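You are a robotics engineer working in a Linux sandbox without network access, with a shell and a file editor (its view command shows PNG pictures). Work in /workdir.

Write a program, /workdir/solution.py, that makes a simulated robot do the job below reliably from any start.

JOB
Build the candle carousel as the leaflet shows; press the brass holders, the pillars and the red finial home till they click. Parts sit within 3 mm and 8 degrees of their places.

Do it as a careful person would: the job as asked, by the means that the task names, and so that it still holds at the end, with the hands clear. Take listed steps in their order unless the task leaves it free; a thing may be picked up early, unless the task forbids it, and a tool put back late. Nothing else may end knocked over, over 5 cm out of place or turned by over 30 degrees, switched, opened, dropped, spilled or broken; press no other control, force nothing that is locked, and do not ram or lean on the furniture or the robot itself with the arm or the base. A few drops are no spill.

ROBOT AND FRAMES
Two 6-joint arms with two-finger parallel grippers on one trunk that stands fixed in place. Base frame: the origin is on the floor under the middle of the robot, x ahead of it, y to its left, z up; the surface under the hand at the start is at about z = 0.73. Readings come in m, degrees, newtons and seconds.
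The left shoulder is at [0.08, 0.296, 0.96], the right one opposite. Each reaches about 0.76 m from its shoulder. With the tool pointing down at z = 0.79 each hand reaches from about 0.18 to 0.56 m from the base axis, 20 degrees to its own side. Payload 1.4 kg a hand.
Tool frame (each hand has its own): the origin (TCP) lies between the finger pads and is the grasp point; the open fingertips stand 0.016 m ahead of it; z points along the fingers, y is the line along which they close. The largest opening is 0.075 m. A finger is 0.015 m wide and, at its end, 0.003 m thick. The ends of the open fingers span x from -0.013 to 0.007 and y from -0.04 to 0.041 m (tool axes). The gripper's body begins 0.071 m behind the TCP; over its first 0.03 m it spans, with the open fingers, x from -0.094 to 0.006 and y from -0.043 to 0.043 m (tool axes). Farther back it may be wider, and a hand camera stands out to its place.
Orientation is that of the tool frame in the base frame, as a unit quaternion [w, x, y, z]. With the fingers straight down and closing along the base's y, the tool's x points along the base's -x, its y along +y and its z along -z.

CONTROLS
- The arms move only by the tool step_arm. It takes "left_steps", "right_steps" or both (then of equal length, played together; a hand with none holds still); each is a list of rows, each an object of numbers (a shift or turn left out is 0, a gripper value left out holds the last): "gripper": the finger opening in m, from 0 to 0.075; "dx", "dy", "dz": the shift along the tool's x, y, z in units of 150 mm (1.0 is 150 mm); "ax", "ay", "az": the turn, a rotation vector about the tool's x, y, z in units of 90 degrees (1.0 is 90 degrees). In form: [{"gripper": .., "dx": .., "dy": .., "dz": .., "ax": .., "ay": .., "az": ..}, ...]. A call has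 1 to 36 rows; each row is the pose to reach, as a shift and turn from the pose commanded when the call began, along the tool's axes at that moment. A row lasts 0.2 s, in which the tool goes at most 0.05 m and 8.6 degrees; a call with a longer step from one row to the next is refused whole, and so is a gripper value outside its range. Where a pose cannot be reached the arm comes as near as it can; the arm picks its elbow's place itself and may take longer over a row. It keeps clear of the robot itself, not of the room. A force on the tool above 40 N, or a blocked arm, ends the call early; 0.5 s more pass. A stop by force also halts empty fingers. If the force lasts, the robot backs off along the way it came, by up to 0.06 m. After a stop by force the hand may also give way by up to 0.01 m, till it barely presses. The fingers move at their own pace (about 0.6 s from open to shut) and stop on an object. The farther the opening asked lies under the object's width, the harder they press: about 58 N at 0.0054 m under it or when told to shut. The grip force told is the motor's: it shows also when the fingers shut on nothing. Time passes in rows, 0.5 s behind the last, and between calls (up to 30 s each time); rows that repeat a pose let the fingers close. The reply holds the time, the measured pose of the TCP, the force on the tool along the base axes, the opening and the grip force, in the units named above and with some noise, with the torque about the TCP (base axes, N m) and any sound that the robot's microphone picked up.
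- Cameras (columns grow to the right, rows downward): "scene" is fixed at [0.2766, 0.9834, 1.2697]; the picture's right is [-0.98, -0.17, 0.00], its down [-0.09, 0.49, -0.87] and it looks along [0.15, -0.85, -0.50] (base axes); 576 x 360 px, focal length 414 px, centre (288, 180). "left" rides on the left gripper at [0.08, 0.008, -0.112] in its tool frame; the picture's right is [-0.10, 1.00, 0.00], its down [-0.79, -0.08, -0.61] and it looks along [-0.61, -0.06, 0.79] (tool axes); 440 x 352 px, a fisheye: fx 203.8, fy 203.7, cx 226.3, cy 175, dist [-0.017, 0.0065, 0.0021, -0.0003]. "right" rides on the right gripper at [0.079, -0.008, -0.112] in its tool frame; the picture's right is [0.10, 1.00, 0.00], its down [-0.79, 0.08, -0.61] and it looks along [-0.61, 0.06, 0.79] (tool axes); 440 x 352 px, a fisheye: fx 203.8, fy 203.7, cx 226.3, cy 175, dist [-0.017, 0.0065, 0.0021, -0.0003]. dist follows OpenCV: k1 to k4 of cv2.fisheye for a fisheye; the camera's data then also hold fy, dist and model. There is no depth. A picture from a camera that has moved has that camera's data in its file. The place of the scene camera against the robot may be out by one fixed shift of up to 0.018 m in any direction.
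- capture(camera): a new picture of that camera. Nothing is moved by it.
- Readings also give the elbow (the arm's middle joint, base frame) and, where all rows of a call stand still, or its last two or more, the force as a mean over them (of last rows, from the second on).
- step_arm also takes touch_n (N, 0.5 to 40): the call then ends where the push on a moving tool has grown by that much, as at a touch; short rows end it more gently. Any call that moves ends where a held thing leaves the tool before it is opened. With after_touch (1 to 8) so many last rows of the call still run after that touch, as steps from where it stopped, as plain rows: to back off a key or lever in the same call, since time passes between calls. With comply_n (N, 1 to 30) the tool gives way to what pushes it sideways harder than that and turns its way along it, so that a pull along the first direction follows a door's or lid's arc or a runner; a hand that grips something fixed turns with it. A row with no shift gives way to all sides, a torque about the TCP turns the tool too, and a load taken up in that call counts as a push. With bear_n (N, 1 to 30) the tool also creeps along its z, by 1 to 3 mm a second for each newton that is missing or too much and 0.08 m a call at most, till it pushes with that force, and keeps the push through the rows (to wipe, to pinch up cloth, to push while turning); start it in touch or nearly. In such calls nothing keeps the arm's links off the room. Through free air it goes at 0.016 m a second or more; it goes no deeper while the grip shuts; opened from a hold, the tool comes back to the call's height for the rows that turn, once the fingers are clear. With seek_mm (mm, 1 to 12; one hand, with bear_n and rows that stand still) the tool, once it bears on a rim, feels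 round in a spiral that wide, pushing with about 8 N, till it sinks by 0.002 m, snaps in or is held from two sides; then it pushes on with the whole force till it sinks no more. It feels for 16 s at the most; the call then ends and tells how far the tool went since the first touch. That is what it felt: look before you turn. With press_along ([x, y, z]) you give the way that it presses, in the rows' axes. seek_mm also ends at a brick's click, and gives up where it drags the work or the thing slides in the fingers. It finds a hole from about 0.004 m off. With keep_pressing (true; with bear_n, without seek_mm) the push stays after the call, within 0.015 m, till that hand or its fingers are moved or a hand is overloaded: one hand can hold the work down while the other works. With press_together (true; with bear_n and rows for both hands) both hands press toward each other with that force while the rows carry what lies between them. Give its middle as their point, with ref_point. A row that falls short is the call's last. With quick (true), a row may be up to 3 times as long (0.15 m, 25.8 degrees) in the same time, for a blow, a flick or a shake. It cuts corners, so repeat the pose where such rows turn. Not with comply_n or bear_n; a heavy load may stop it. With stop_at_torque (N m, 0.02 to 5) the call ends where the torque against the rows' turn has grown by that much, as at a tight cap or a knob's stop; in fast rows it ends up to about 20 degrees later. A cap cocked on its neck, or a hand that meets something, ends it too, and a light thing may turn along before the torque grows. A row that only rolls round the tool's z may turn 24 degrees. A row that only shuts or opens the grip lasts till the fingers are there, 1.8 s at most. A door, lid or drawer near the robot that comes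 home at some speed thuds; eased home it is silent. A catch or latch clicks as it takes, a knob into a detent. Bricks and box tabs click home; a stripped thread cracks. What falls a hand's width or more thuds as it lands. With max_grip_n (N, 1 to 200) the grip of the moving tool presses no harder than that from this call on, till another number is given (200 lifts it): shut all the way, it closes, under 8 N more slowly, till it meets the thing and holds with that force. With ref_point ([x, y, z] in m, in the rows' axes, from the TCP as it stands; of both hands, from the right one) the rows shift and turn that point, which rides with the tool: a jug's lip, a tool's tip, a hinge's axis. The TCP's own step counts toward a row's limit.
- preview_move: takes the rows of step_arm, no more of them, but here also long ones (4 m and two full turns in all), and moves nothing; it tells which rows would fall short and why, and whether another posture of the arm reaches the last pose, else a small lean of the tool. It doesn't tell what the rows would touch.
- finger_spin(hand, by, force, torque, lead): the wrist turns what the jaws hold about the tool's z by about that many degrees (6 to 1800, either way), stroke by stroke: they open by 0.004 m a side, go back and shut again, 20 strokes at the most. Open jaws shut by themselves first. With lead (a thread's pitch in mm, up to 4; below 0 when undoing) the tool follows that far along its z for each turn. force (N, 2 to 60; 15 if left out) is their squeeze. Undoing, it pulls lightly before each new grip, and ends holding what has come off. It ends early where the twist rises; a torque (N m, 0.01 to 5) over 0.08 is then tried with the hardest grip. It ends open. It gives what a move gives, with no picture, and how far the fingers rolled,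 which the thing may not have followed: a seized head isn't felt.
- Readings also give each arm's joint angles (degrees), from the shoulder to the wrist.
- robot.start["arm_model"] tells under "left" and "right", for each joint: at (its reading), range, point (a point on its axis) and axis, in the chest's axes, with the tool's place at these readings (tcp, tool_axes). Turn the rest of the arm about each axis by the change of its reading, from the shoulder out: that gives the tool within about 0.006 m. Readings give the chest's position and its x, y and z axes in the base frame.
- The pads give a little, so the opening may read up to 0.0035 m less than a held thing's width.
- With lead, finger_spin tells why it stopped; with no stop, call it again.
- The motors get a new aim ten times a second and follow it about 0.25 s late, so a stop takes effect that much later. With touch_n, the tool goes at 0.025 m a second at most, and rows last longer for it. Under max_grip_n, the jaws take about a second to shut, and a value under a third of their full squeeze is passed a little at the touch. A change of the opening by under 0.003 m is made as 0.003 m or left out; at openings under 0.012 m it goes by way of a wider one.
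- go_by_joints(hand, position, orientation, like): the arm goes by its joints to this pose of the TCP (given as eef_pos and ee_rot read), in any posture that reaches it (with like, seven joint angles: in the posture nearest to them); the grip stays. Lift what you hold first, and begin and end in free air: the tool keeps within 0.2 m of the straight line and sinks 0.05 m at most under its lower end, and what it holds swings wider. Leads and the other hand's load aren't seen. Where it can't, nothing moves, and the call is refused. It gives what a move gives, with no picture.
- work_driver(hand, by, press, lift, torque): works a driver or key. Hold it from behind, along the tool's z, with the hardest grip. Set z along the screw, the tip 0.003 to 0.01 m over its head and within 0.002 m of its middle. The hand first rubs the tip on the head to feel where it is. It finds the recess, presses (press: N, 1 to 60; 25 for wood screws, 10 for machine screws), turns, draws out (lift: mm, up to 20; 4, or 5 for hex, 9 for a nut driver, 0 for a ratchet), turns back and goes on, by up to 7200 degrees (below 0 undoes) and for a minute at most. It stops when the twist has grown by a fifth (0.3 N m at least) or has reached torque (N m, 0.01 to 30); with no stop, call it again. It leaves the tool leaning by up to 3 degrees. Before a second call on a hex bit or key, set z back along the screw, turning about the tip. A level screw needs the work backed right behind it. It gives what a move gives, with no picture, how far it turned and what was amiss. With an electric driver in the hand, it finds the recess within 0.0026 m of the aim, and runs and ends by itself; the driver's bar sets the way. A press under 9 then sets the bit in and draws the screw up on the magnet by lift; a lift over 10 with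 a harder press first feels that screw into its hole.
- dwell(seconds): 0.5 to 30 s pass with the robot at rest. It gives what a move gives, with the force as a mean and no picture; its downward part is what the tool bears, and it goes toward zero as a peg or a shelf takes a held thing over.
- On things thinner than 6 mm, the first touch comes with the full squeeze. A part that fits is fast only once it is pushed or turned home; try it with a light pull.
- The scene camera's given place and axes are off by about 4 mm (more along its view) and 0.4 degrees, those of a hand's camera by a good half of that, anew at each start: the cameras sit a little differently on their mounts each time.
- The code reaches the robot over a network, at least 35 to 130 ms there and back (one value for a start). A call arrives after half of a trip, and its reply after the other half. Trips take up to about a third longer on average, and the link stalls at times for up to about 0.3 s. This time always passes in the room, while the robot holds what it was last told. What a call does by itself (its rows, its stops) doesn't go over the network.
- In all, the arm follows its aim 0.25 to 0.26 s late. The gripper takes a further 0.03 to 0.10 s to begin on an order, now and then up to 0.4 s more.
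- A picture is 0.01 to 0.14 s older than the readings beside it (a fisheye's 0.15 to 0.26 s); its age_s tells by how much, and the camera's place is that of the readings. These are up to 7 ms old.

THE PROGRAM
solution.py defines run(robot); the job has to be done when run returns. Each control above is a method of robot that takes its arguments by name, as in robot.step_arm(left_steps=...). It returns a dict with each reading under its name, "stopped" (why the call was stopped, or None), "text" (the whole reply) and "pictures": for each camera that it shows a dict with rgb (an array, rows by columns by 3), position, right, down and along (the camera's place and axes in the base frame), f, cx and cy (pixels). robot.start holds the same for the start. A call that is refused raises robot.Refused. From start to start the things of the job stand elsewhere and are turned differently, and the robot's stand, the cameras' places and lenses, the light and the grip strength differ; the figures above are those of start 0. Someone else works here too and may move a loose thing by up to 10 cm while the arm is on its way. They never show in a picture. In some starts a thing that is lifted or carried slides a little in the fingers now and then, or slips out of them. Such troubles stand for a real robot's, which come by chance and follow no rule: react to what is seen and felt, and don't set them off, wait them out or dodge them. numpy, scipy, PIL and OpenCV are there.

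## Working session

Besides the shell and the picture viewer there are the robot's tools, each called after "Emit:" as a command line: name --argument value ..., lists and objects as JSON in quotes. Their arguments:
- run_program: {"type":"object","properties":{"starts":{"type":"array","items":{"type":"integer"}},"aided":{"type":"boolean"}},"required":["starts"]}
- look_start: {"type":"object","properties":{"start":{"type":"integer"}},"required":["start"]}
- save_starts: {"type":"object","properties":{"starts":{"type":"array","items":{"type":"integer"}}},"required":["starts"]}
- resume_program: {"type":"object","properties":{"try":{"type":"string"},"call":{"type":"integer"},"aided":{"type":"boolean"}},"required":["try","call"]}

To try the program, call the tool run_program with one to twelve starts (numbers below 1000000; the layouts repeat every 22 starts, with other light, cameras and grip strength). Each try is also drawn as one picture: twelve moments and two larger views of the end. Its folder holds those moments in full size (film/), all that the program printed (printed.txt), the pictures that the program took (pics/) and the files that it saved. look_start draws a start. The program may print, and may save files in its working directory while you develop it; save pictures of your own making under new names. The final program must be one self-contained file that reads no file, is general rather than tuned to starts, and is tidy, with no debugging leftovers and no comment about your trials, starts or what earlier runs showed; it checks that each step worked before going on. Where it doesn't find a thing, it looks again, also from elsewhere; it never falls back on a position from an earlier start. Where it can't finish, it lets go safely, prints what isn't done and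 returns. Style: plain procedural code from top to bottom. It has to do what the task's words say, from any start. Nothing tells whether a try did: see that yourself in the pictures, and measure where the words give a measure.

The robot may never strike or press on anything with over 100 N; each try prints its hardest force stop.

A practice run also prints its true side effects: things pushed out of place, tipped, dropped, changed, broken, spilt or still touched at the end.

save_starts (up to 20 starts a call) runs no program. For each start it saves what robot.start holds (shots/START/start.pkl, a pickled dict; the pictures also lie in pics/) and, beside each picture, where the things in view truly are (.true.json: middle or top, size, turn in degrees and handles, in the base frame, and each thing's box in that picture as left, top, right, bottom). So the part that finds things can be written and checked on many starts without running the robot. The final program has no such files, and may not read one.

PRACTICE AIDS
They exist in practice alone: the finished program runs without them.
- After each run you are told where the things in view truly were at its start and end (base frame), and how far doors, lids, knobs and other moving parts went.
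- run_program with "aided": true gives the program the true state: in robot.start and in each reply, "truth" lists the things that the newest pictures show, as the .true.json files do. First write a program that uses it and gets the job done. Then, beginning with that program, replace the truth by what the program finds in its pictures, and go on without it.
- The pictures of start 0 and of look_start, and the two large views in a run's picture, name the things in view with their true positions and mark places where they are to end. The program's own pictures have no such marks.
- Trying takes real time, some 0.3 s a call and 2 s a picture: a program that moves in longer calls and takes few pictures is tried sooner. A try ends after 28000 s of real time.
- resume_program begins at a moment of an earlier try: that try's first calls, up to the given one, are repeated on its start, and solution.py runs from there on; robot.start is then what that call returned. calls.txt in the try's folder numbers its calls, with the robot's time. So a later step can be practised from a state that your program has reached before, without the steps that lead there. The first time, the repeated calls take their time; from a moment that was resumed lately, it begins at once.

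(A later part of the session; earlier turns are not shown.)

```bash
cd /workdir && ls && wc -l src/*.py exp/*.py && cat build.py
```

```text
build.py
dev
exp
lib.py
pics
runs
shots
solution.py
src
start0
tmp
   151 src/10_math.py
   100 src/20_model.py
   295 src/30_vision.py
   162 src/40_space.py
   297 src/50_arm.py
    39 src/60_watch.py
    79 src/70_find.py
   229 src/72_seek.py
   128 src/80_plan.py
   315 src/85_handle.py
    58 src/87_turn.py
   101 src/90_run.py
    52 exp/common.py
    59 exp/debug.py
    25 exp/e1.py
    23 exp/e2.py
    32 exp/e3.py
    18 exp/e4.py
    23 exp/e5.py
    26 exp/e6.py
    45 exp/e7.py
    16 exp/e8.py
    17 exp/e9.py
    10 exp/full.py
     5 exp/steps.py
  2305 total
import glob,sys,re
src=''.join(open(f).read() for f in sorted(glob.glob('/workdir/src/*.py')))
dbg=open('/workdir/exp/debug.py').read()
open('/workdir/lib.py','w').write(src+dbg)
if sys.argv[1:]==['final']:
    out=''.join(l for l in src.splitlines(True) if not l.rstrip().endswith('#D')).replace(' as refusal:',':')
else: out=src+dbg+''.join(open(f).read() if f.endswith('.py') else f+'\n' if '=' in f else 'RESUME=%r\n'%glob.glob('/workdir/runs/%s*/state_%s.pkl'%tuple(f.split(':')))[0] for f in sys.argv[1:])
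open('/workdir/solution.py','w').write(out.rstrip()+'\n')
```

```bash
cd /workdir && cat src/10_math.py src/20_model.py src/30_vision.py
```

```text
"""Builds the candle carousel from its kit with two soft arms and their hand cameras.

Every picture is matched against a model of the kit, which tells where the camera, and so the hand, truly is.
Parts are found by colour and measured by their edges. Lengths are in metres unless a table says mm.
"""
import functools

import cv2
import numpy as np
from scipy.linalg import block_diag
from scipy.spatial.transform import Rotation

# ---------------------------------------------------------------- poses

UP = np.array([0., 0., 1.])
RNG = np.random.default_rng(0)
WORLD = {}  # the things, by name
ARM = {}  # what is known of each arm


def norm(v):
    return np.linalg.norm(v, axis=-1)


def unit(v):
    return v / (norm(v)[..., None] + 1e-12)


def turn(v):
    return Rotation.from_rotvec(v).as_matrix()


def rotvec(R):
    return Rotation.from_matrix(R).as_rotvec()


def angle(a, b):
    return np.degrees(np.arccos(np.clip(np.sum(unit(a) * unit(b), -1), -1, 1)))


def pose(o=(0, 0, 0), R=np.eye(3)):
    o, R = np.asarray(o, float), np.asarray(R, float)
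    T = np.zeros(np.broadcast_shapes(o.shape[:-1], R.shape[:-2]) + (4, 4))
    T[..., :3, :3], T[..., :3, 3], T[..., 3, 3] = R, o, 1
    return T


def spin(axis, a):
    """Poses that turn by the angles a about the x, y or z axis (0, 1 or 2)."""
    a = np.asarray(a, float)
    i, j = (axis + 1) % 3, (axis + 2) % 3
    T = pose(np.zeros(a.shape + (3,)))
    T[..., i, i] = T[..., j, j] = np.cos(a)
    T[..., j, i], T[..., i, j] = np.sin(a), -np.sin(a)
    return T


def inv(T):
    R = np.swapaxes(T[..., :3, :3], -1, -2)
    return pose(-(R @ T[..., :3, 3:])[..., 0], R)


def apply(T, X):
    return np.asarray(X, float) @ np.swapaxes(T[..., :3, :3], -1, -2) + (T[..., None, :3, 3] if T.ndim > 2 else T[:3, 3])


def moved(T, x):
    """T shifted by x[:3] and turned by x[3:] about its own origin, in world axes."""
    return pose(T[:3, 3] + x[:3], turn(x[3:]) @ T[:3, :3])


def change(T0, T1):
    return np.r_[T1[:3, 3] - T0[:3, 3], rotvec(T1[:3, :3] @ T0[:3, :3].T)]


def aligned(a, b):
    """The smallest turn that takes the direction a to b."""
    return turn(unit(np.cross(a, b) + 1e-9) * np.radians(angle(a, b)))


def spread(shift, rotation):
    """A pose covariance from standard deviations in mm and degrees."""
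    return np.diag(np.r_[np.broadcast_to(shift, 3) / 1000, np.radians(np.broadcast_to(rotation, 3))] ** 2)


# ---------------------------------------------------------------- arm kinematics

SIDE = {'left': 1, 'right': -1}
OTHER = {'left': 'right', 'right': 'left'}
SHOULDER = {hand: np.array([.06, .3 * side, .96]) for hand, side in SIDE.items()}
LOW = np.radians([-120, -80, 30, -85, -84, -114])
HIGH = np.radians([120, 112, 165, 85, 84, 114])
LINKS = [(0, 0, 0), (.02, 0, 0), (0, 0, .264), (-.06, 0, .245), (0, 0, .074), (0, 0, 0)]
AXES = [2, 1, 1, 1, 0, 2]
TCP = np.array([.044, 0, .1663])


def shoulder(hand):
    return SHOULDER[hand] + ARM[hand]['error'][6:9]


def chain(hand, q):
    """The frames of the six joints and of the tool."""
    T, frames = pose(shoulder(hand)), []
    for j in range(6):
        T = T @ pose(LINKS[j]) @ spin(AXES[j], q[..., j])
        frames.append(T)
    return frames + [T @ pose(TCP)]


def forward(hand, q):
    return chain(hand, q)[-1]


def jacobian(hand, q, point):
    frames = chain(hand, q)
    axes = np.array([T[:3, a] for T, a in zip(frames, AXES)])
    return np.vstack([np.cross(axes, point - np.array([T[:3, 3] for T in frames[:6]])).T, axes.T])


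def inverse(hand, T):
    """Joint angles for tool poses; where the arm is too short, its elbow is straight and beyond the limit."""
    w = T[..., :3, 3] - T[..., :3, :3] @ TCP - shoulder(hand)
    q1 = np.arctan2(w[..., 1], w[..., 0])
    M = spin(2, -q1) @ T
    pitch = np.arctan2(-M[..., 2, 2], M[..., 0, 2]) + np.pi / 2
    x = np.hypot(w[..., 0], w[..., 1]) - .02 - .074 * np.sin(pitch)
    z = w[..., 2] - .074 * np.cos(pitch)
    upper, lower = .264, np.hypot(.06, .245)
    c = (x * x + z * z - upper ** 2 - lower ** 2) / (2 * upper * lower)
    bend = np.arccos(np.clip(c, -1, 1))
    q2 = np.arctan2(x, z) - np.arctan2(lower * np.sin(bend), upper + lower * np.cos(bend))
    q3 = bend + np.arctan2(.06, .245)
    q5 = np.arcsin(np.clip(-M[..., 1, 2], -1, 1))
    return np.stack([q1, q2, q3, pitch - q2 - q3, q5, np.arctan2(M[..., 1, 0], M[..., 1, 1])], -1)


def leeway(q):
    """Degrees to the nearest joint limit."""
    return np.degrees(np.minimum(q - LOW, HIGH - q).min(-1))


def pointing(point, yaw, tilt):
    """The tool pose whose fingers lean `tilt` degrees from straight down toward the bearing `yaw`."""
    return pose(point) @ spin(2, np.radians(yaw)) @ spin(1, np.radians(180 - np.asarray(tilt)))


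def bearing(hand, point):
    return np.degrees(np.arctan2(point[1] - shoulder(hand)[1], point[0] - shoulder(hand)[0]))


# ---------------------------------------------------------------- the kit (mm)

# log(red / green), log(green / blue) and log brightness of each material against the mat, and how much its hue, warmth and brightness vary
MATERIALS = {'mat': (0, 0, 0, .015, .05, .25), 'table': (.34, .26, -.3, .035, .09, .3), 'base': (.3, .06, -.3, .02, .06, .2),
             'rack': (.14, .17, .05, .022, .06, .3), 'wood': (.44, .52, -.55, .03, .09, .25), 'brass': (.3, .72, -.6, .075, .1, .42),
             'red': (1.15, .15, -.9, .1, .13, .36), 'green': (-.39, .59, -1, .09, .09, .25), 'white': (.06, -.01, .1, .022, .04, .3),
             'steel': (.17, .06, -.3, .018, .05, .25), 'room': (.3, .2, -.9, .1, .2, .6)}


def lathe(colour, profile, at=(0, 0, 0), holes=(), role='seen'):
    """A turned body from its (radius, height) profile; holes are (x, y, z, radius), and those at z = 0 face down."""
    P = np.array(profile, float) / 1000
    solids = [(max(a[0], b[0]), a[1], b[1]) for a, b in zip(P[:-1], P[1:]) if b[1] > a[1] + .001]
    return dict(colour=colour, profile=P, T=pose(np.array(at) / 1000), holes=np.reshape(holes, (-1, 4)) / 1000, role=role, solids=solids,
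                middle=UP * (P[:, 1].min() + P[:, 1].max()) / 2, reach=np.hypot(P[:, 0].max(), np.ptp(P[:, 1]) / 2))


def block(colour, size, at=(0, 0, 0), holes=(), role='seen'):
    """A box that stands on the point `at`."""
    size = np.array(size) / 1000
    return dict(colour=colour, size=size, T=pose(np.array(at) / 1000), holes=np.reshape(holes, (-1, 4)) / 1000, role=role,
                middle=UP * size[2] / 2, reach=norm(size) / 2)


def plate(colour, half, T):
    """A flat convex blade from the corners on its y > 0 side."""
    corners = np.array([(x, -y, 0) for x, y in half] + [(x, y, 0) for x, y in half[::-1]]) / 1000
    return dict(colour=colour, corners=corners, T=T, holes=(), role='thin', middle=corners.mean(0), reach=norm(corners - corners.mean(0)).max())


def disc(radius, low, high):
    return [(0, low), (radius, low), (radius, high), (0, high)]


MAT = .742
TABLE = .73
HOLDER_HOLES = [(61, 61), (61, -61), (-61, 61), (-61, -61)]
PILLAR_HOLES = [(0, 66), (0, -66)]
FIR_HOLES = [(31 * np.cos(a), 31 * np.sin(a)) for a in np.radians([60, 180, 300])]
SHAPES = {
    'kit': [block('mat', (340, 800, 12), (-20, 0, -12)),
            block('table', (800, 1100, 30), (165, -105, -42), role='backdrop'),
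            block('room', (400, 1100, 70), (375, -105, -12), role='solid'),
            block('room', (400, 1100, 330), (405, -105, -12), role='solid'),
            block('room', (1600, 200, 1000), (-200, -685, -100), role='solid'),
            block('rack', (30, 220, 12), (-135, 260, 0), [(0, y, 12, 4.7) for y in (-90, -30, 30, 90)]),
            block('rack', (30, 160, 12), (-70, -230, 0), [(0, y, 12, 3.25) for y in (-60, 0, 60)]),
            block('rack', (30, 220, 15), (-145, -260, 0)),
            block('rack', (30, 105, 14), (25, -197.5, 0)),
            block('rack', (60, 60, 20), (25, -330, 0), [(0, 0, 20, 4.7)]),
            block('rack', (44, 10, 12.5), (118, -195, 0)),
            block('rack', (44, 10, 12.5), (118, -285, 0))],
    'base': [lathe('base', disc(107.6, 2.6, 20), holes=[(x, y, 20, 4.2) for x, y in HOLDER_HOLES + PILLAR_HOLES]),
             lathe('brass', disc(9.8, 19, 29.7))],
    'holder': [lathe('brass', [(0, 0), (2.3, 0), (3.7, 1.7), (3.7, 9.2), (14.8, 9.2), (14.8, 12.2), (10.7, 12.2), (10.7, 28), (7.8, 28), (7.8, 12.2), (0, 12.2)])],
    'pillar': [lathe('wood', [(0, 0), (2.3, 0), (3.9, 1.7), (3.9, 11), (9, 11), (9, 25), (7.6, 29.5), (9, 34), (7.6, 39.5), (8.5, 44), (8.5, 94),
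                              (7.6, 99), (9, 104), (7.6, 109), (9, 113), (9, 126), (2.5, 126), (2.5, 136), (1, 140), (0, 140)])],
    'turntable': [lathe('white', disc(48.2, 26.6, 34), holes=[(x, y, 34, 3) for x, y in FIR_HOLES]),
                  lathe('steel', [(0, 0), (.8, 0), (3.9, 4.5), (3.9, 30), (3.5, 30), (3.5, 146), (2, 146), (2, 184.5), (1, 186), (0, 186)])],
    'fir': [lathe('green', [(0, 16), (13, 16), (13, 25), (8.3, 32), (10.5, 32), (10.5, 37), (6, 45), (7.3, 45), (7.3, 47.5), (.6, 60), (0, 60)]),
            lathe('wood', [(0, 0), (1.2, 0), (2.5, 1.5), (2.5, 7), (6.5, 7), (6.5, 16), (0, 16)])],
    'candle': [lathe('red', [(0, 0), (7, 0), (7, 57.7), (1.8, 65), (0, 65)])],
    'crossbar': [block('red', (24, 160, 10.3), holes=[(0, -66, 10.3, 3.1), (0, 0, 10.3, 4.1), (0, 66, 10.3, 3.1)])],
    'fan': [lathe('wood', disc(15, 0, 31), holes=[(0, 0, 31, 2.45), (0, 0, 0, 2.45)]), lathe('rack', disc(93, 4, 14.5), role='solid')]
    + [plate('rack', [(14, 4.6), (81.1, 17.1), (93, 10.2)], spin(2, a) @ pose(UP * .011) @ spin(0, .422)) for a in np.radians(range(0, 360, 36))],
    'finial': [lathe('red', [(0, 0), (9.8, 0), (9.8, 13), (5.1, 19.2), (.7, 30), (0, 30)], holes=[(0, 0, 0, 2.3)])],
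}


def add(name, T, parent=None):
    """Enters a thing, or its new pose T; it rides on its parent, which is a thing or a hand."""
    thing = WORLD.setdefault(name, dict(kind=name.split()[0], views=[], seated=False, troubles=0))
    thing.update(T=T if parent is None else inv(where(parent)) @ T, parent=parent)


def where(name):
    if name in SIDE:
        return ARM[name]['T']
    thing = WORLD[name]
    return thing['T'] if thing['parent'] is None else where(thing['parent']) @ thing['T']


def put(name, T):
    add(name, T, WORLD[name]['parent'])


def family(name):
    """The thing and all that it rides on."""
    return [name] + (family(WORLD[name]['parent']) if name in WORLD and WORLD[name]['parent'] else [])


def bodies(roles, without=()):
    found = []
    for name, thing in WORLD.items():
        T, names = where(name), family(name)
        if not set(names) & set(without):
            found += [dict(b, T=T @ b['T'], names=names) for b in SHAPES[thing['kind']] if b['role'] in roles]
    return found


# ---------------------------------------------------------------- cameras

VISIBLE = ('seen', 'thin', 'backdrop')


def project(view, X, T=None):
    T = view['T'] if T is None else T
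    Y = (X - T[:3, 3]) @ T[:3, :3]
    r = np.hypot(Y[..., 0], Y[..., 1]) + 1e-12
    t = np.arctan2(r, Y[..., 2])
    return Y[..., :2] * (t * np.polyval(view['lens'], t * t) / r)[..., None] * view['f'] + view['centre']


def rays(view, uv):
    xy = (np.asarray(uv, float) - view['centre']) / view['f']
    t = d = norm(xy) + 1e-12
    for _ in range(5):
        t = d / np.polyval(view['lens'], t * t)
    return np.concatenate([xy * (np.sin(t) / d)[..., None], np.cos(t)[..., None]], -1) @ view['T'][:3, :3].T


def lookup(image, uv):
    flat = uv.reshape(len(uv), -1, 2).astype(np.float32)
    return cv2.remap(image, flat, None, cv2.INTER_LINEAR, borderMode=cv2.BORDER_REPLICATE).reshape(uv.shape[:-1] + image.shape[2:])


def develop(picture):
    """A view: the picture with its lens, its log colours and the mask of its usable pixels."""
    image = np.ascontiguousarray(picture['rgb'][..., :3]).astype(np.float32)
    log = np.log(cv2.GaussianBlur(image, (0, 0), .6) + 10)
    y, x = np.mgrid[:image.shape[0], :image.shape[1]]
    mask = (np.hypot(x - picture['cx'], y - picture['cy']) < 206) & (x > 4) & (x < image.shape[1] - 5) & (y > 4) & (y < 223)
    return dict(image=image, colours=np.dstack([log[..., 0] - log[..., 1], log[..., 1] - log[..., 2], log.mean(2)]),
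                mask=mask.astype(np.uint8), f=np.array([picture['f'], picture['fy']]), centre=np.array([picture['cx'], picture['cy']]),
                lens=np.r_[picture['dist'][::-1], 1])


def hide(view, X, border):
    """Takes the hull of the points X out of the view's mask."""
    X = X[(X - view['T'][:3, 3]) @ view['T'][:3, 2] > .005]
    if len(X):
        hull = cv2.convexHull(project(view, X).round().astype(np.int32))
        cv2.fillConvexPoly(view['mask'], hull, 0)
        cv2.polylines(view['mask'], [hull], True, 0, 2 * border - 1)


# ---------------------------------------------------------------- the model's edges in a picture

def hit(body, eye, D):
    """Distance along the unit rays D at which they enter the body."""
    T, t = body['T'], np.full(len(D), np.inf)
    m = apply(T, body['middle']) - eye
    near = np.nonzero(m @ m - np.maximum(D @ m, 0) ** 2 < body['reach'] ** 2)[0]
    if not len(near):
        return t
    e, d = (eye - T[:3, 3]) @ T[:3, :3], D[near] @ T[:3, :3]
    with np.errstate(all='ignore'):
        if 'size' in body:
            t0, t1 = (body['middle'] - body['size'] / 2 - e) / d, (body['middle'] + body['size'] / 2 - e) / d
            enter = np.minimum(t0, t1).max(1)
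            t[near] = np.where((enter < np.maximum(t0, t1).min(1)) & (enter > 0), enter, np.inf)
            return t
        if 'corners' in body:
            s, C = -e[2] / d[:, 2], body['corners']
            inward = np.cross(UP, np.roll(C, -1, 0) - C)
            t[near] = np.where((s > 0) & ((e + s[:, None] * d) @ inward.T > (C * inward).sum(1)).all(1), s, np.inf)
            return t
        r0, z0 = body['profile'][:-1].T
        dr, dz = np.diff(body['profile'], axis=0).T
        dx, dy, dw = d.T[:, :, None]
        flat = np.abs(dz) < 1e-6
        k = dr / np.where(flat, 1, dz)
        q = r0 + k * (e[2] - z0)
        A, B, C = dx * dx + dy * dy - (k * dw) ** 2, e[0] * dx + e[1] * dy - q * k * dw, e[0] ** 2 + e[1] ** 2 - q * q
        s = np.where(flat, (z0 - e[2]) / dw, (-B - np.sign(dz) * np.sqrt(B * B - A * C)) / A)
        f = np.where(flat, (np.hypot(e[0] + s * dx, e[1] + s * dy) - r0) / dr, (e[2] + s * dw - z0) / dz)
        t[near] = np.where((f >= 0) & (f <= 1) & (s > 0), s, np.inf).min(1)
    return t


def cast(scene, eye, D):
    t = np.stack([hit(body, eye, D) for body in scene])
    return t.min(0), np.where(np.isfinite(t.min(0)), t.argmin(0), -1)


def edge_rows(X, tangent, outward, kind):
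    return np.column_stack([X, np.broadcast_to(tangent, X.shape), np.broadcast_to(outward, X.shape), np.broadcast_to(kind, len(X))])


def fractions(length, step, least=1):
    n = max(least, int(length / step))
    return (np.arange(n)[:, None] + .5) / n


def ring(radius, step):
    a = 2 * np.pi * fractions(2 * np.pi * radius, step, 10)[:, 0]
    return np.stack([np.cos(a), np.sin(a), 0 * a], 1), np.stack([-np.sin(a), np.cos(a), 0 * a], 1)


def block_outline(body, e, step):
    rows, axis, half = [np.zeros((0, 10))], np.eye(3), body['size'] / 2
    for i, j, k in ((0, 1, 2), (1, 2, 0), (2, 0, 1)):
        for a, b in ((1, 1), (1, -1), (-1, 1), (-1, -1)):
            p = body['middle'] + a * half[j] * axis[j] + b * half[k] * axis[k]
            faces = int(a * (e - p)[j] > 0) + int(b * (e - p)[k] > 0)
            if faces:
                along = 2 * fractions(2 * half[i], step * (2 if half[i] > .15 else 1)) - 1
                rows.append(edge_rows(p + along * half[i] * axis[i], axis[i], a * axis[j] + b * axis[k], faces - 1))
    return rows


def lathe_outline(body, e, step):
    rows, P = [np.zeros((0, 10))], body['profile']
    d = np.diff(P, axis=0)
    N = unit(np.stack([d[:, 1], -d[:, 0]], 1))
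    for i, (r, z) in enumerate(P[:-1]):
        if i and r > 0:
            U, tangent = ring(r, step)
            sight = np.stack([U @ e - r, np.full(len(U), e[2] - z)], 1)
            before, after, m = sight @ N[i - 1] > 0, sight @ N[i] > 0, N[i - 1] + N[i]
            rim = (before != after) & (d[i - 1, 0] * d[i, 1] > d[i - 1, 1] * d[i, 0])
            keep = rim | (before & after & (N[i - 1] @ N[i] < .5))
            rows.append(edge_rows(r * U + z * UP, tangent, m[0] * U + m[1] * UP, 1 - rim)[keep])
        if N[i, 0] > 1e-3 and norm(d[i]) > step / 2:
            cosine = (r - N[i, 1] * (e[2] - z) / N[i, 0]) / (np.hypot(e[0], e[1]) + 1e-9)
            S = P[i] + fractions(norm(d[i]), step) * d[i]
            for side in (-1, 1) if abs(cosine) < 1 else ():
                a = np.arctan2(e[1], e[0]) + side * np.arccos(cosine)
                U = np.array([np.cos(a), np.sin(a), 0])
                rows.append(edge_rows(S[:, :1] * U + S[:, 1:] * UP, unit(d[i, 0] * U + d[i, 1] * UP), N[i, 0] * U + N[i, 1] * UP, 0))
    return rows


def plate_outline(body, e, step):
    C = body['corners']
    return [edge_rows(a + d * fractions(norm(d), 2 * step), unit(d), np.cross(d, UP), 0) for a, d in zip(C[:-1], np.diff(C, axis=0))]


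def outline(body, eye, step):
    """Rows of place, tangent, outward direction and kind (0 silhouette, 1 crease, 2 hole) along a body's edges."""
    T = body['T']
    e = (eye - T[:3, 3]) @ T[:3, :3]
    rows = (block_outline if 'size' in body else lathe_outline if 'profile' in body else plate_outline)(body, e, step)
    for x, y, z, r in body['holes']:
        if (e[2] > z) == (z > 0):
            U, tangent = ring(r, min(step, .002))
            rows.append(edge_rows(r * U + [x, y, z], tangent, U, 2))
    rows = np.vstack(rows)
    return np.column_stack([apply(T, rows[:, :3]), rows[:, 3:6] @ T[:3, :3].T, rows[:, 6:9] @ T[:3, :3].T, rows[:, 9]])


def edges(view, scene, chosen, pixels=3.):
    """The visible edge points of the chosen bodies, with the colour step expected across each."""
    eye, rows = view['T'][:3, 3], []
    for i in chosen:
        found = outline(scene[i], eye, pixels * max(norm(apply(scene[i]['T'], scene[i]['middle']) - eye), .1) / view['f'][0])
        rows.append(np.column_stack([found, np.full(len(found), i)]))
    rows = np.vstack(rows)
    u, v = np.clip(project(view, rows[:, :3]).round().astype(int), 0, np.array(view['mask'].shape[::-1]) - 1).T
    rows = rows[view['mask'][v, u] > 0]
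    X, kind, body = rows[:, :3], rows[:, 9], rows[:, 10].astype(int)
    side = unit(np.cross(X - eye, rows[:, 3:6]))
    side *= np.where((side * rows[:, 6:9]).sum(1) < 0, -1, 1)[:, None]
    t, behind = cast(scene, eye, unit(unit(X - eye) + side * (kind == 0)[:, None] * .3 / view['f'][0]))
    colours = np.array([MATERIALS[b['colour']][:3] for b in scene] + [MATERIALS['room'][:3]], float)
    want = colours[behind] - colours[body]
    want[kind == 1], want[kind == 2] = 0, (0, 0, 2)
    keep = t > norm(X - eye) - .001
    return dict(X=X[keep], side=side[keep], want=want[keep], body=body[keep], kind=kind[keep])


def geometry(view, edge):
    """Each edge point's pixel, its normal in the picture, and the shift along that normal for a shift of the point."""
    X = edge['X']
    uv = project(view, X)
    J = (project(view, X[:, None] + 1e-5 * np.eye(3)) - uv[:, None]) / 1e-5
    normal = unit(np.einsum('ni,nij->nj', np.cross(edge['side'], unit(X - view['T'][:3, 3])), J)[:, ::-1] * [1, -1])
    gain = np.einsum('nij,nj->ni', J, normal)
    sign = np.sign((gain * edge['side']).sum(1))[:, None]
    return uv, normal * sign, gain * sign


def likeness(step, want):
    """How much a colour step looks like the expected one, from 0 to 1."""
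    want, step = want * [1, 1, .35], step * [1, 1, .5]
    size, plain = norm(want), .6 * norm(step)
    s = np.where(size > .2, np.maximum((step * want).sum(-1) / (size + 1e-6), .35 * plain), plain)
    return s * s / (s * s + .07 ** 2 + (.15 * size) ** 2)


def search(view, edge, sigma):
    """For each edge point: the offset in pixels of the picture's best edge along the normal, its quality, and the gain."""
    if not len(edge['X']):
        return np.zeros(0), np.zeros(0), np.zeros((0, 3))
    uv, normal, gain = geometry(view, edge)
    n = 2 * int(np.ceil(2.5 * sigma) + 3)
    d = np.arange(-n, n + 1) / 2
    P, beside = uv[:, None] + d[:, None] * normal[:, None], .8 * (normal[:, ::-1] * [1, -1])[:, None]
    F = (lookup(view['colours'], P + beside) + lookup(view['colours'], P - beside)) / 2
    C = lookup(view['image'], P + beside) + lookup(view['image'], P - beside) + lookup(view['image'], P)
    G = norm(C[:, 4:] - C[:, :-4] + C[:, 3:-1] - C[:, 1:-3])
    peak = np.pad((G[:, 1:-1] >= G[:, :-2]) & (G[:, 1:-1] > G[:, 2:]), ((0, 0), (1, 1)))
    quality = likeness(F[:, 4:] - F[:, :-4], edge['want'][:, None]) * peak * (lookup(view['mask'], P[:, 2:-2]) > 0)
    k = np.clip((quality * np.exp(-.5 * (d[2:-2] / sigma) ** 2)).argmax(1), 1, len(d) - 6)
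    i = np.arange(len(k))
    a, b, c = G[i, k - 1], G[i, k], G[i, k + 1]
    return d[k + 2] + .5 * np.clip(.5 * (a - c) / (a - 2 * b + c - 1e-6), -.5, .5), quality[i, k], gain


def twist(gain, X, T):
    return np.hstack([gain, np.cross(X - T[:3, 3], gain)])


def solve(J, d, quality, sigma, prior, offset):
    """The robust step x that explains the edge offsets d = J x, and its covariance; the estimate is `offset` from its prior."""
    x = np.zeros(len(prior))
    for _ in range(4):
        w = quality / (1 + ((d - J @ x) / (.4 * sigma)) ** 2) / sigma ** 2
        cov = np.linalg.inv(J.T @ (w[:, None] * J) + prior)
        x = cov @ (J.T @ (w * d) - prior @ offset)
    return x, cov


def scatter(pairs, cov, pivot=None):
    """Tries many moves drawn from cov, of the camera or else of the edges about a pivot; returns the best."""
    cases, root = [], np.linalg.cholesky(cov)
    for view, edge in pairs:
        use = RNG.permutation(np.nonzero(norm(edge['want'] * [1, 1, .35]) > .2)[0])[:300]
        if len(use):
            uv, normal, _ = geometry(view, edge)
            X, T = edge['X'][use], view['T'] if pivot is None else pivot
            flow = np.stack([project(view, X + 1e-5 * (x[:3] + np.cross(x[3:], X - T[:3, 3]))) - uv[use] for x in np.eye(6)]) / 1e-5
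            cases.append((view, uv[use], normal[use], edge['want'][use], root.T @ flow.reshape(6, -1) * (-1 if pivot is None else 1)))
    z = np.vstack([np.zeros(6), RNG.standard_normal((2000, 6))])
    for gap, shrink in ((4, .35), (3, .18), (2, .08), (1.5, 0)) if cases else ():
        scores = []
        for view, uv, normal, want, flow in cases:
            F, P = cv2.GaussianBlur(view['colours'], (0, 0), gap / 2), uv + (z @ flow).reshape(len(z), -1, 2)
            scores.append(np.where(lookup(view['mask'], P) > 0, likeness(lookup(F, P + gap * normal) - lookup(F, P - gap * normal), want), .3))
        best = z[np.argsort(.002 * (z * z).sum(1) - np.hstack(scores).mean(1))[:16]]
        z = np.vstack([best, np.repeat(best, 25, 0) + shrink * RNG.standard_normal((400, 6))])
    return root @ z[0]


def locate(view, cov, base_cov):
    """Refines the camera's pose against the kit and what is built, and with it the pose of the loose base."""
    start, base = view['T'], where('base')
    prior = np.linalg.inv(np.block([[cov, np.zeros((6, 6))], [np.zeros((6, 6)), base_cov]]))
    scene = bodies(VISIBLE)
    chosen = [i for i, b in enumerate(scene) if b['role'] != 'backdrop' and 'kit' in b['names']]
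    if np.trace(cov[3:, 3:]) > np.radians(.5) ** 2:
        view['T'] = moved(start, scatter([(view, edges(view, scene, chosen, 4))], 2 * cov))
    for sigma in (3, 1.5, 1):
        edge = edges(view, scene, chosen)
        d, quality, gain = search(view, edge, sigma)
        on_base = np.array(['base' in b['names'] for b in scene])[edge['body'], None]
        J = np.hstack([-twist(gain, edge['X'], view['T']), twist(gain, edge['X'], where('base')) * on_base])
        x, left = solve(J, d, quality, sigma, prior, np.r_[change(start, view['T']), change(base, where('base'))])
        view['T'] = moved(view['T'], x[:6])
        put('base', moved(where('base'), x[6:]))
        scene = bodies(VISIBLE)
    view['cov'], view['fit'] = left[:6, :6], np.sum(quality * (np.abs(d - J @ x) < 1)) / (len(d) + 20)


def fit(free, views, wide=False):
    """Refines the poses of things together; `free` tells the covariance of each, and may also name the hand of a fresh view.
    Returns the share of the first thing's edges that were found."""
    cameras = {view['hand']: view for view in views if view['hand'] in free}
    start = {key: cameras[key]['T'] if key in cameras else WORLD[key]['T'] for key in free}
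    prior, first = np.linalg.inv(block_diag(*free.values())), next(iter(free))
    for sigma in (None, 2.5, 1.5, 1, 1)[0 if wide else 1:]:
        scene, now = bodies(VISIBLE), {key: cameras[key]['T'] if key in cameras else where(key) for key in free}
        chosen = [i for i, b in enumerate(scene) if b['names'][0] in (free if sigma else [first])]
        pairs = [(view, edges(view, scene, chosen, 2)) for view in views]
        if sigma is None:
            put(first, moved(now[first], scatter(pairs, free[first], now[first])))
            continue
        rows = []
        for view, edge in pairs:
            d, quality, gain = search(view, edge, sigma)
            rides = [np.array([key in b['names'] for b in scene])[edge['body']] - 1. * (key == view['hand']) for key in free]
            own = np.array([b['names'][0] == first for b in scene])[edge['body']] & (edge['kind'] != 1)
            rows.append((d, quality * np.where(edge['kind'] == 1, .3, 1), own, np.hstack([twist(gain, edge['X'], now[key]) * r[:, None] for key, r in zip(free, rides)])))
        d, quality, own, J = [np.concatenate(a) for a in zip(*rows)]
        offset = [change(start[key] if key in cameras else now[key] @ inv(WORLD[key]['T']) @ start[key], now[key]) for key in free]
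        x, _ = solve(J, d, quality, sigma, prior, np.concatenate(offset))
        for key, step in sorted(zip(free, x.reshape(-1, 6)), key=lambda item: -len(family(item[0]))):
            if key in cameras:
                cameras[key]['T'] = moved(now[key], step)
                follow(key, cameras[key])
            else:
                put(key, moved(now[key], step))
    return np.sum((quality * (np.abs(d - J @ x) < 1))[own]) / (own.sum() + 3)
```

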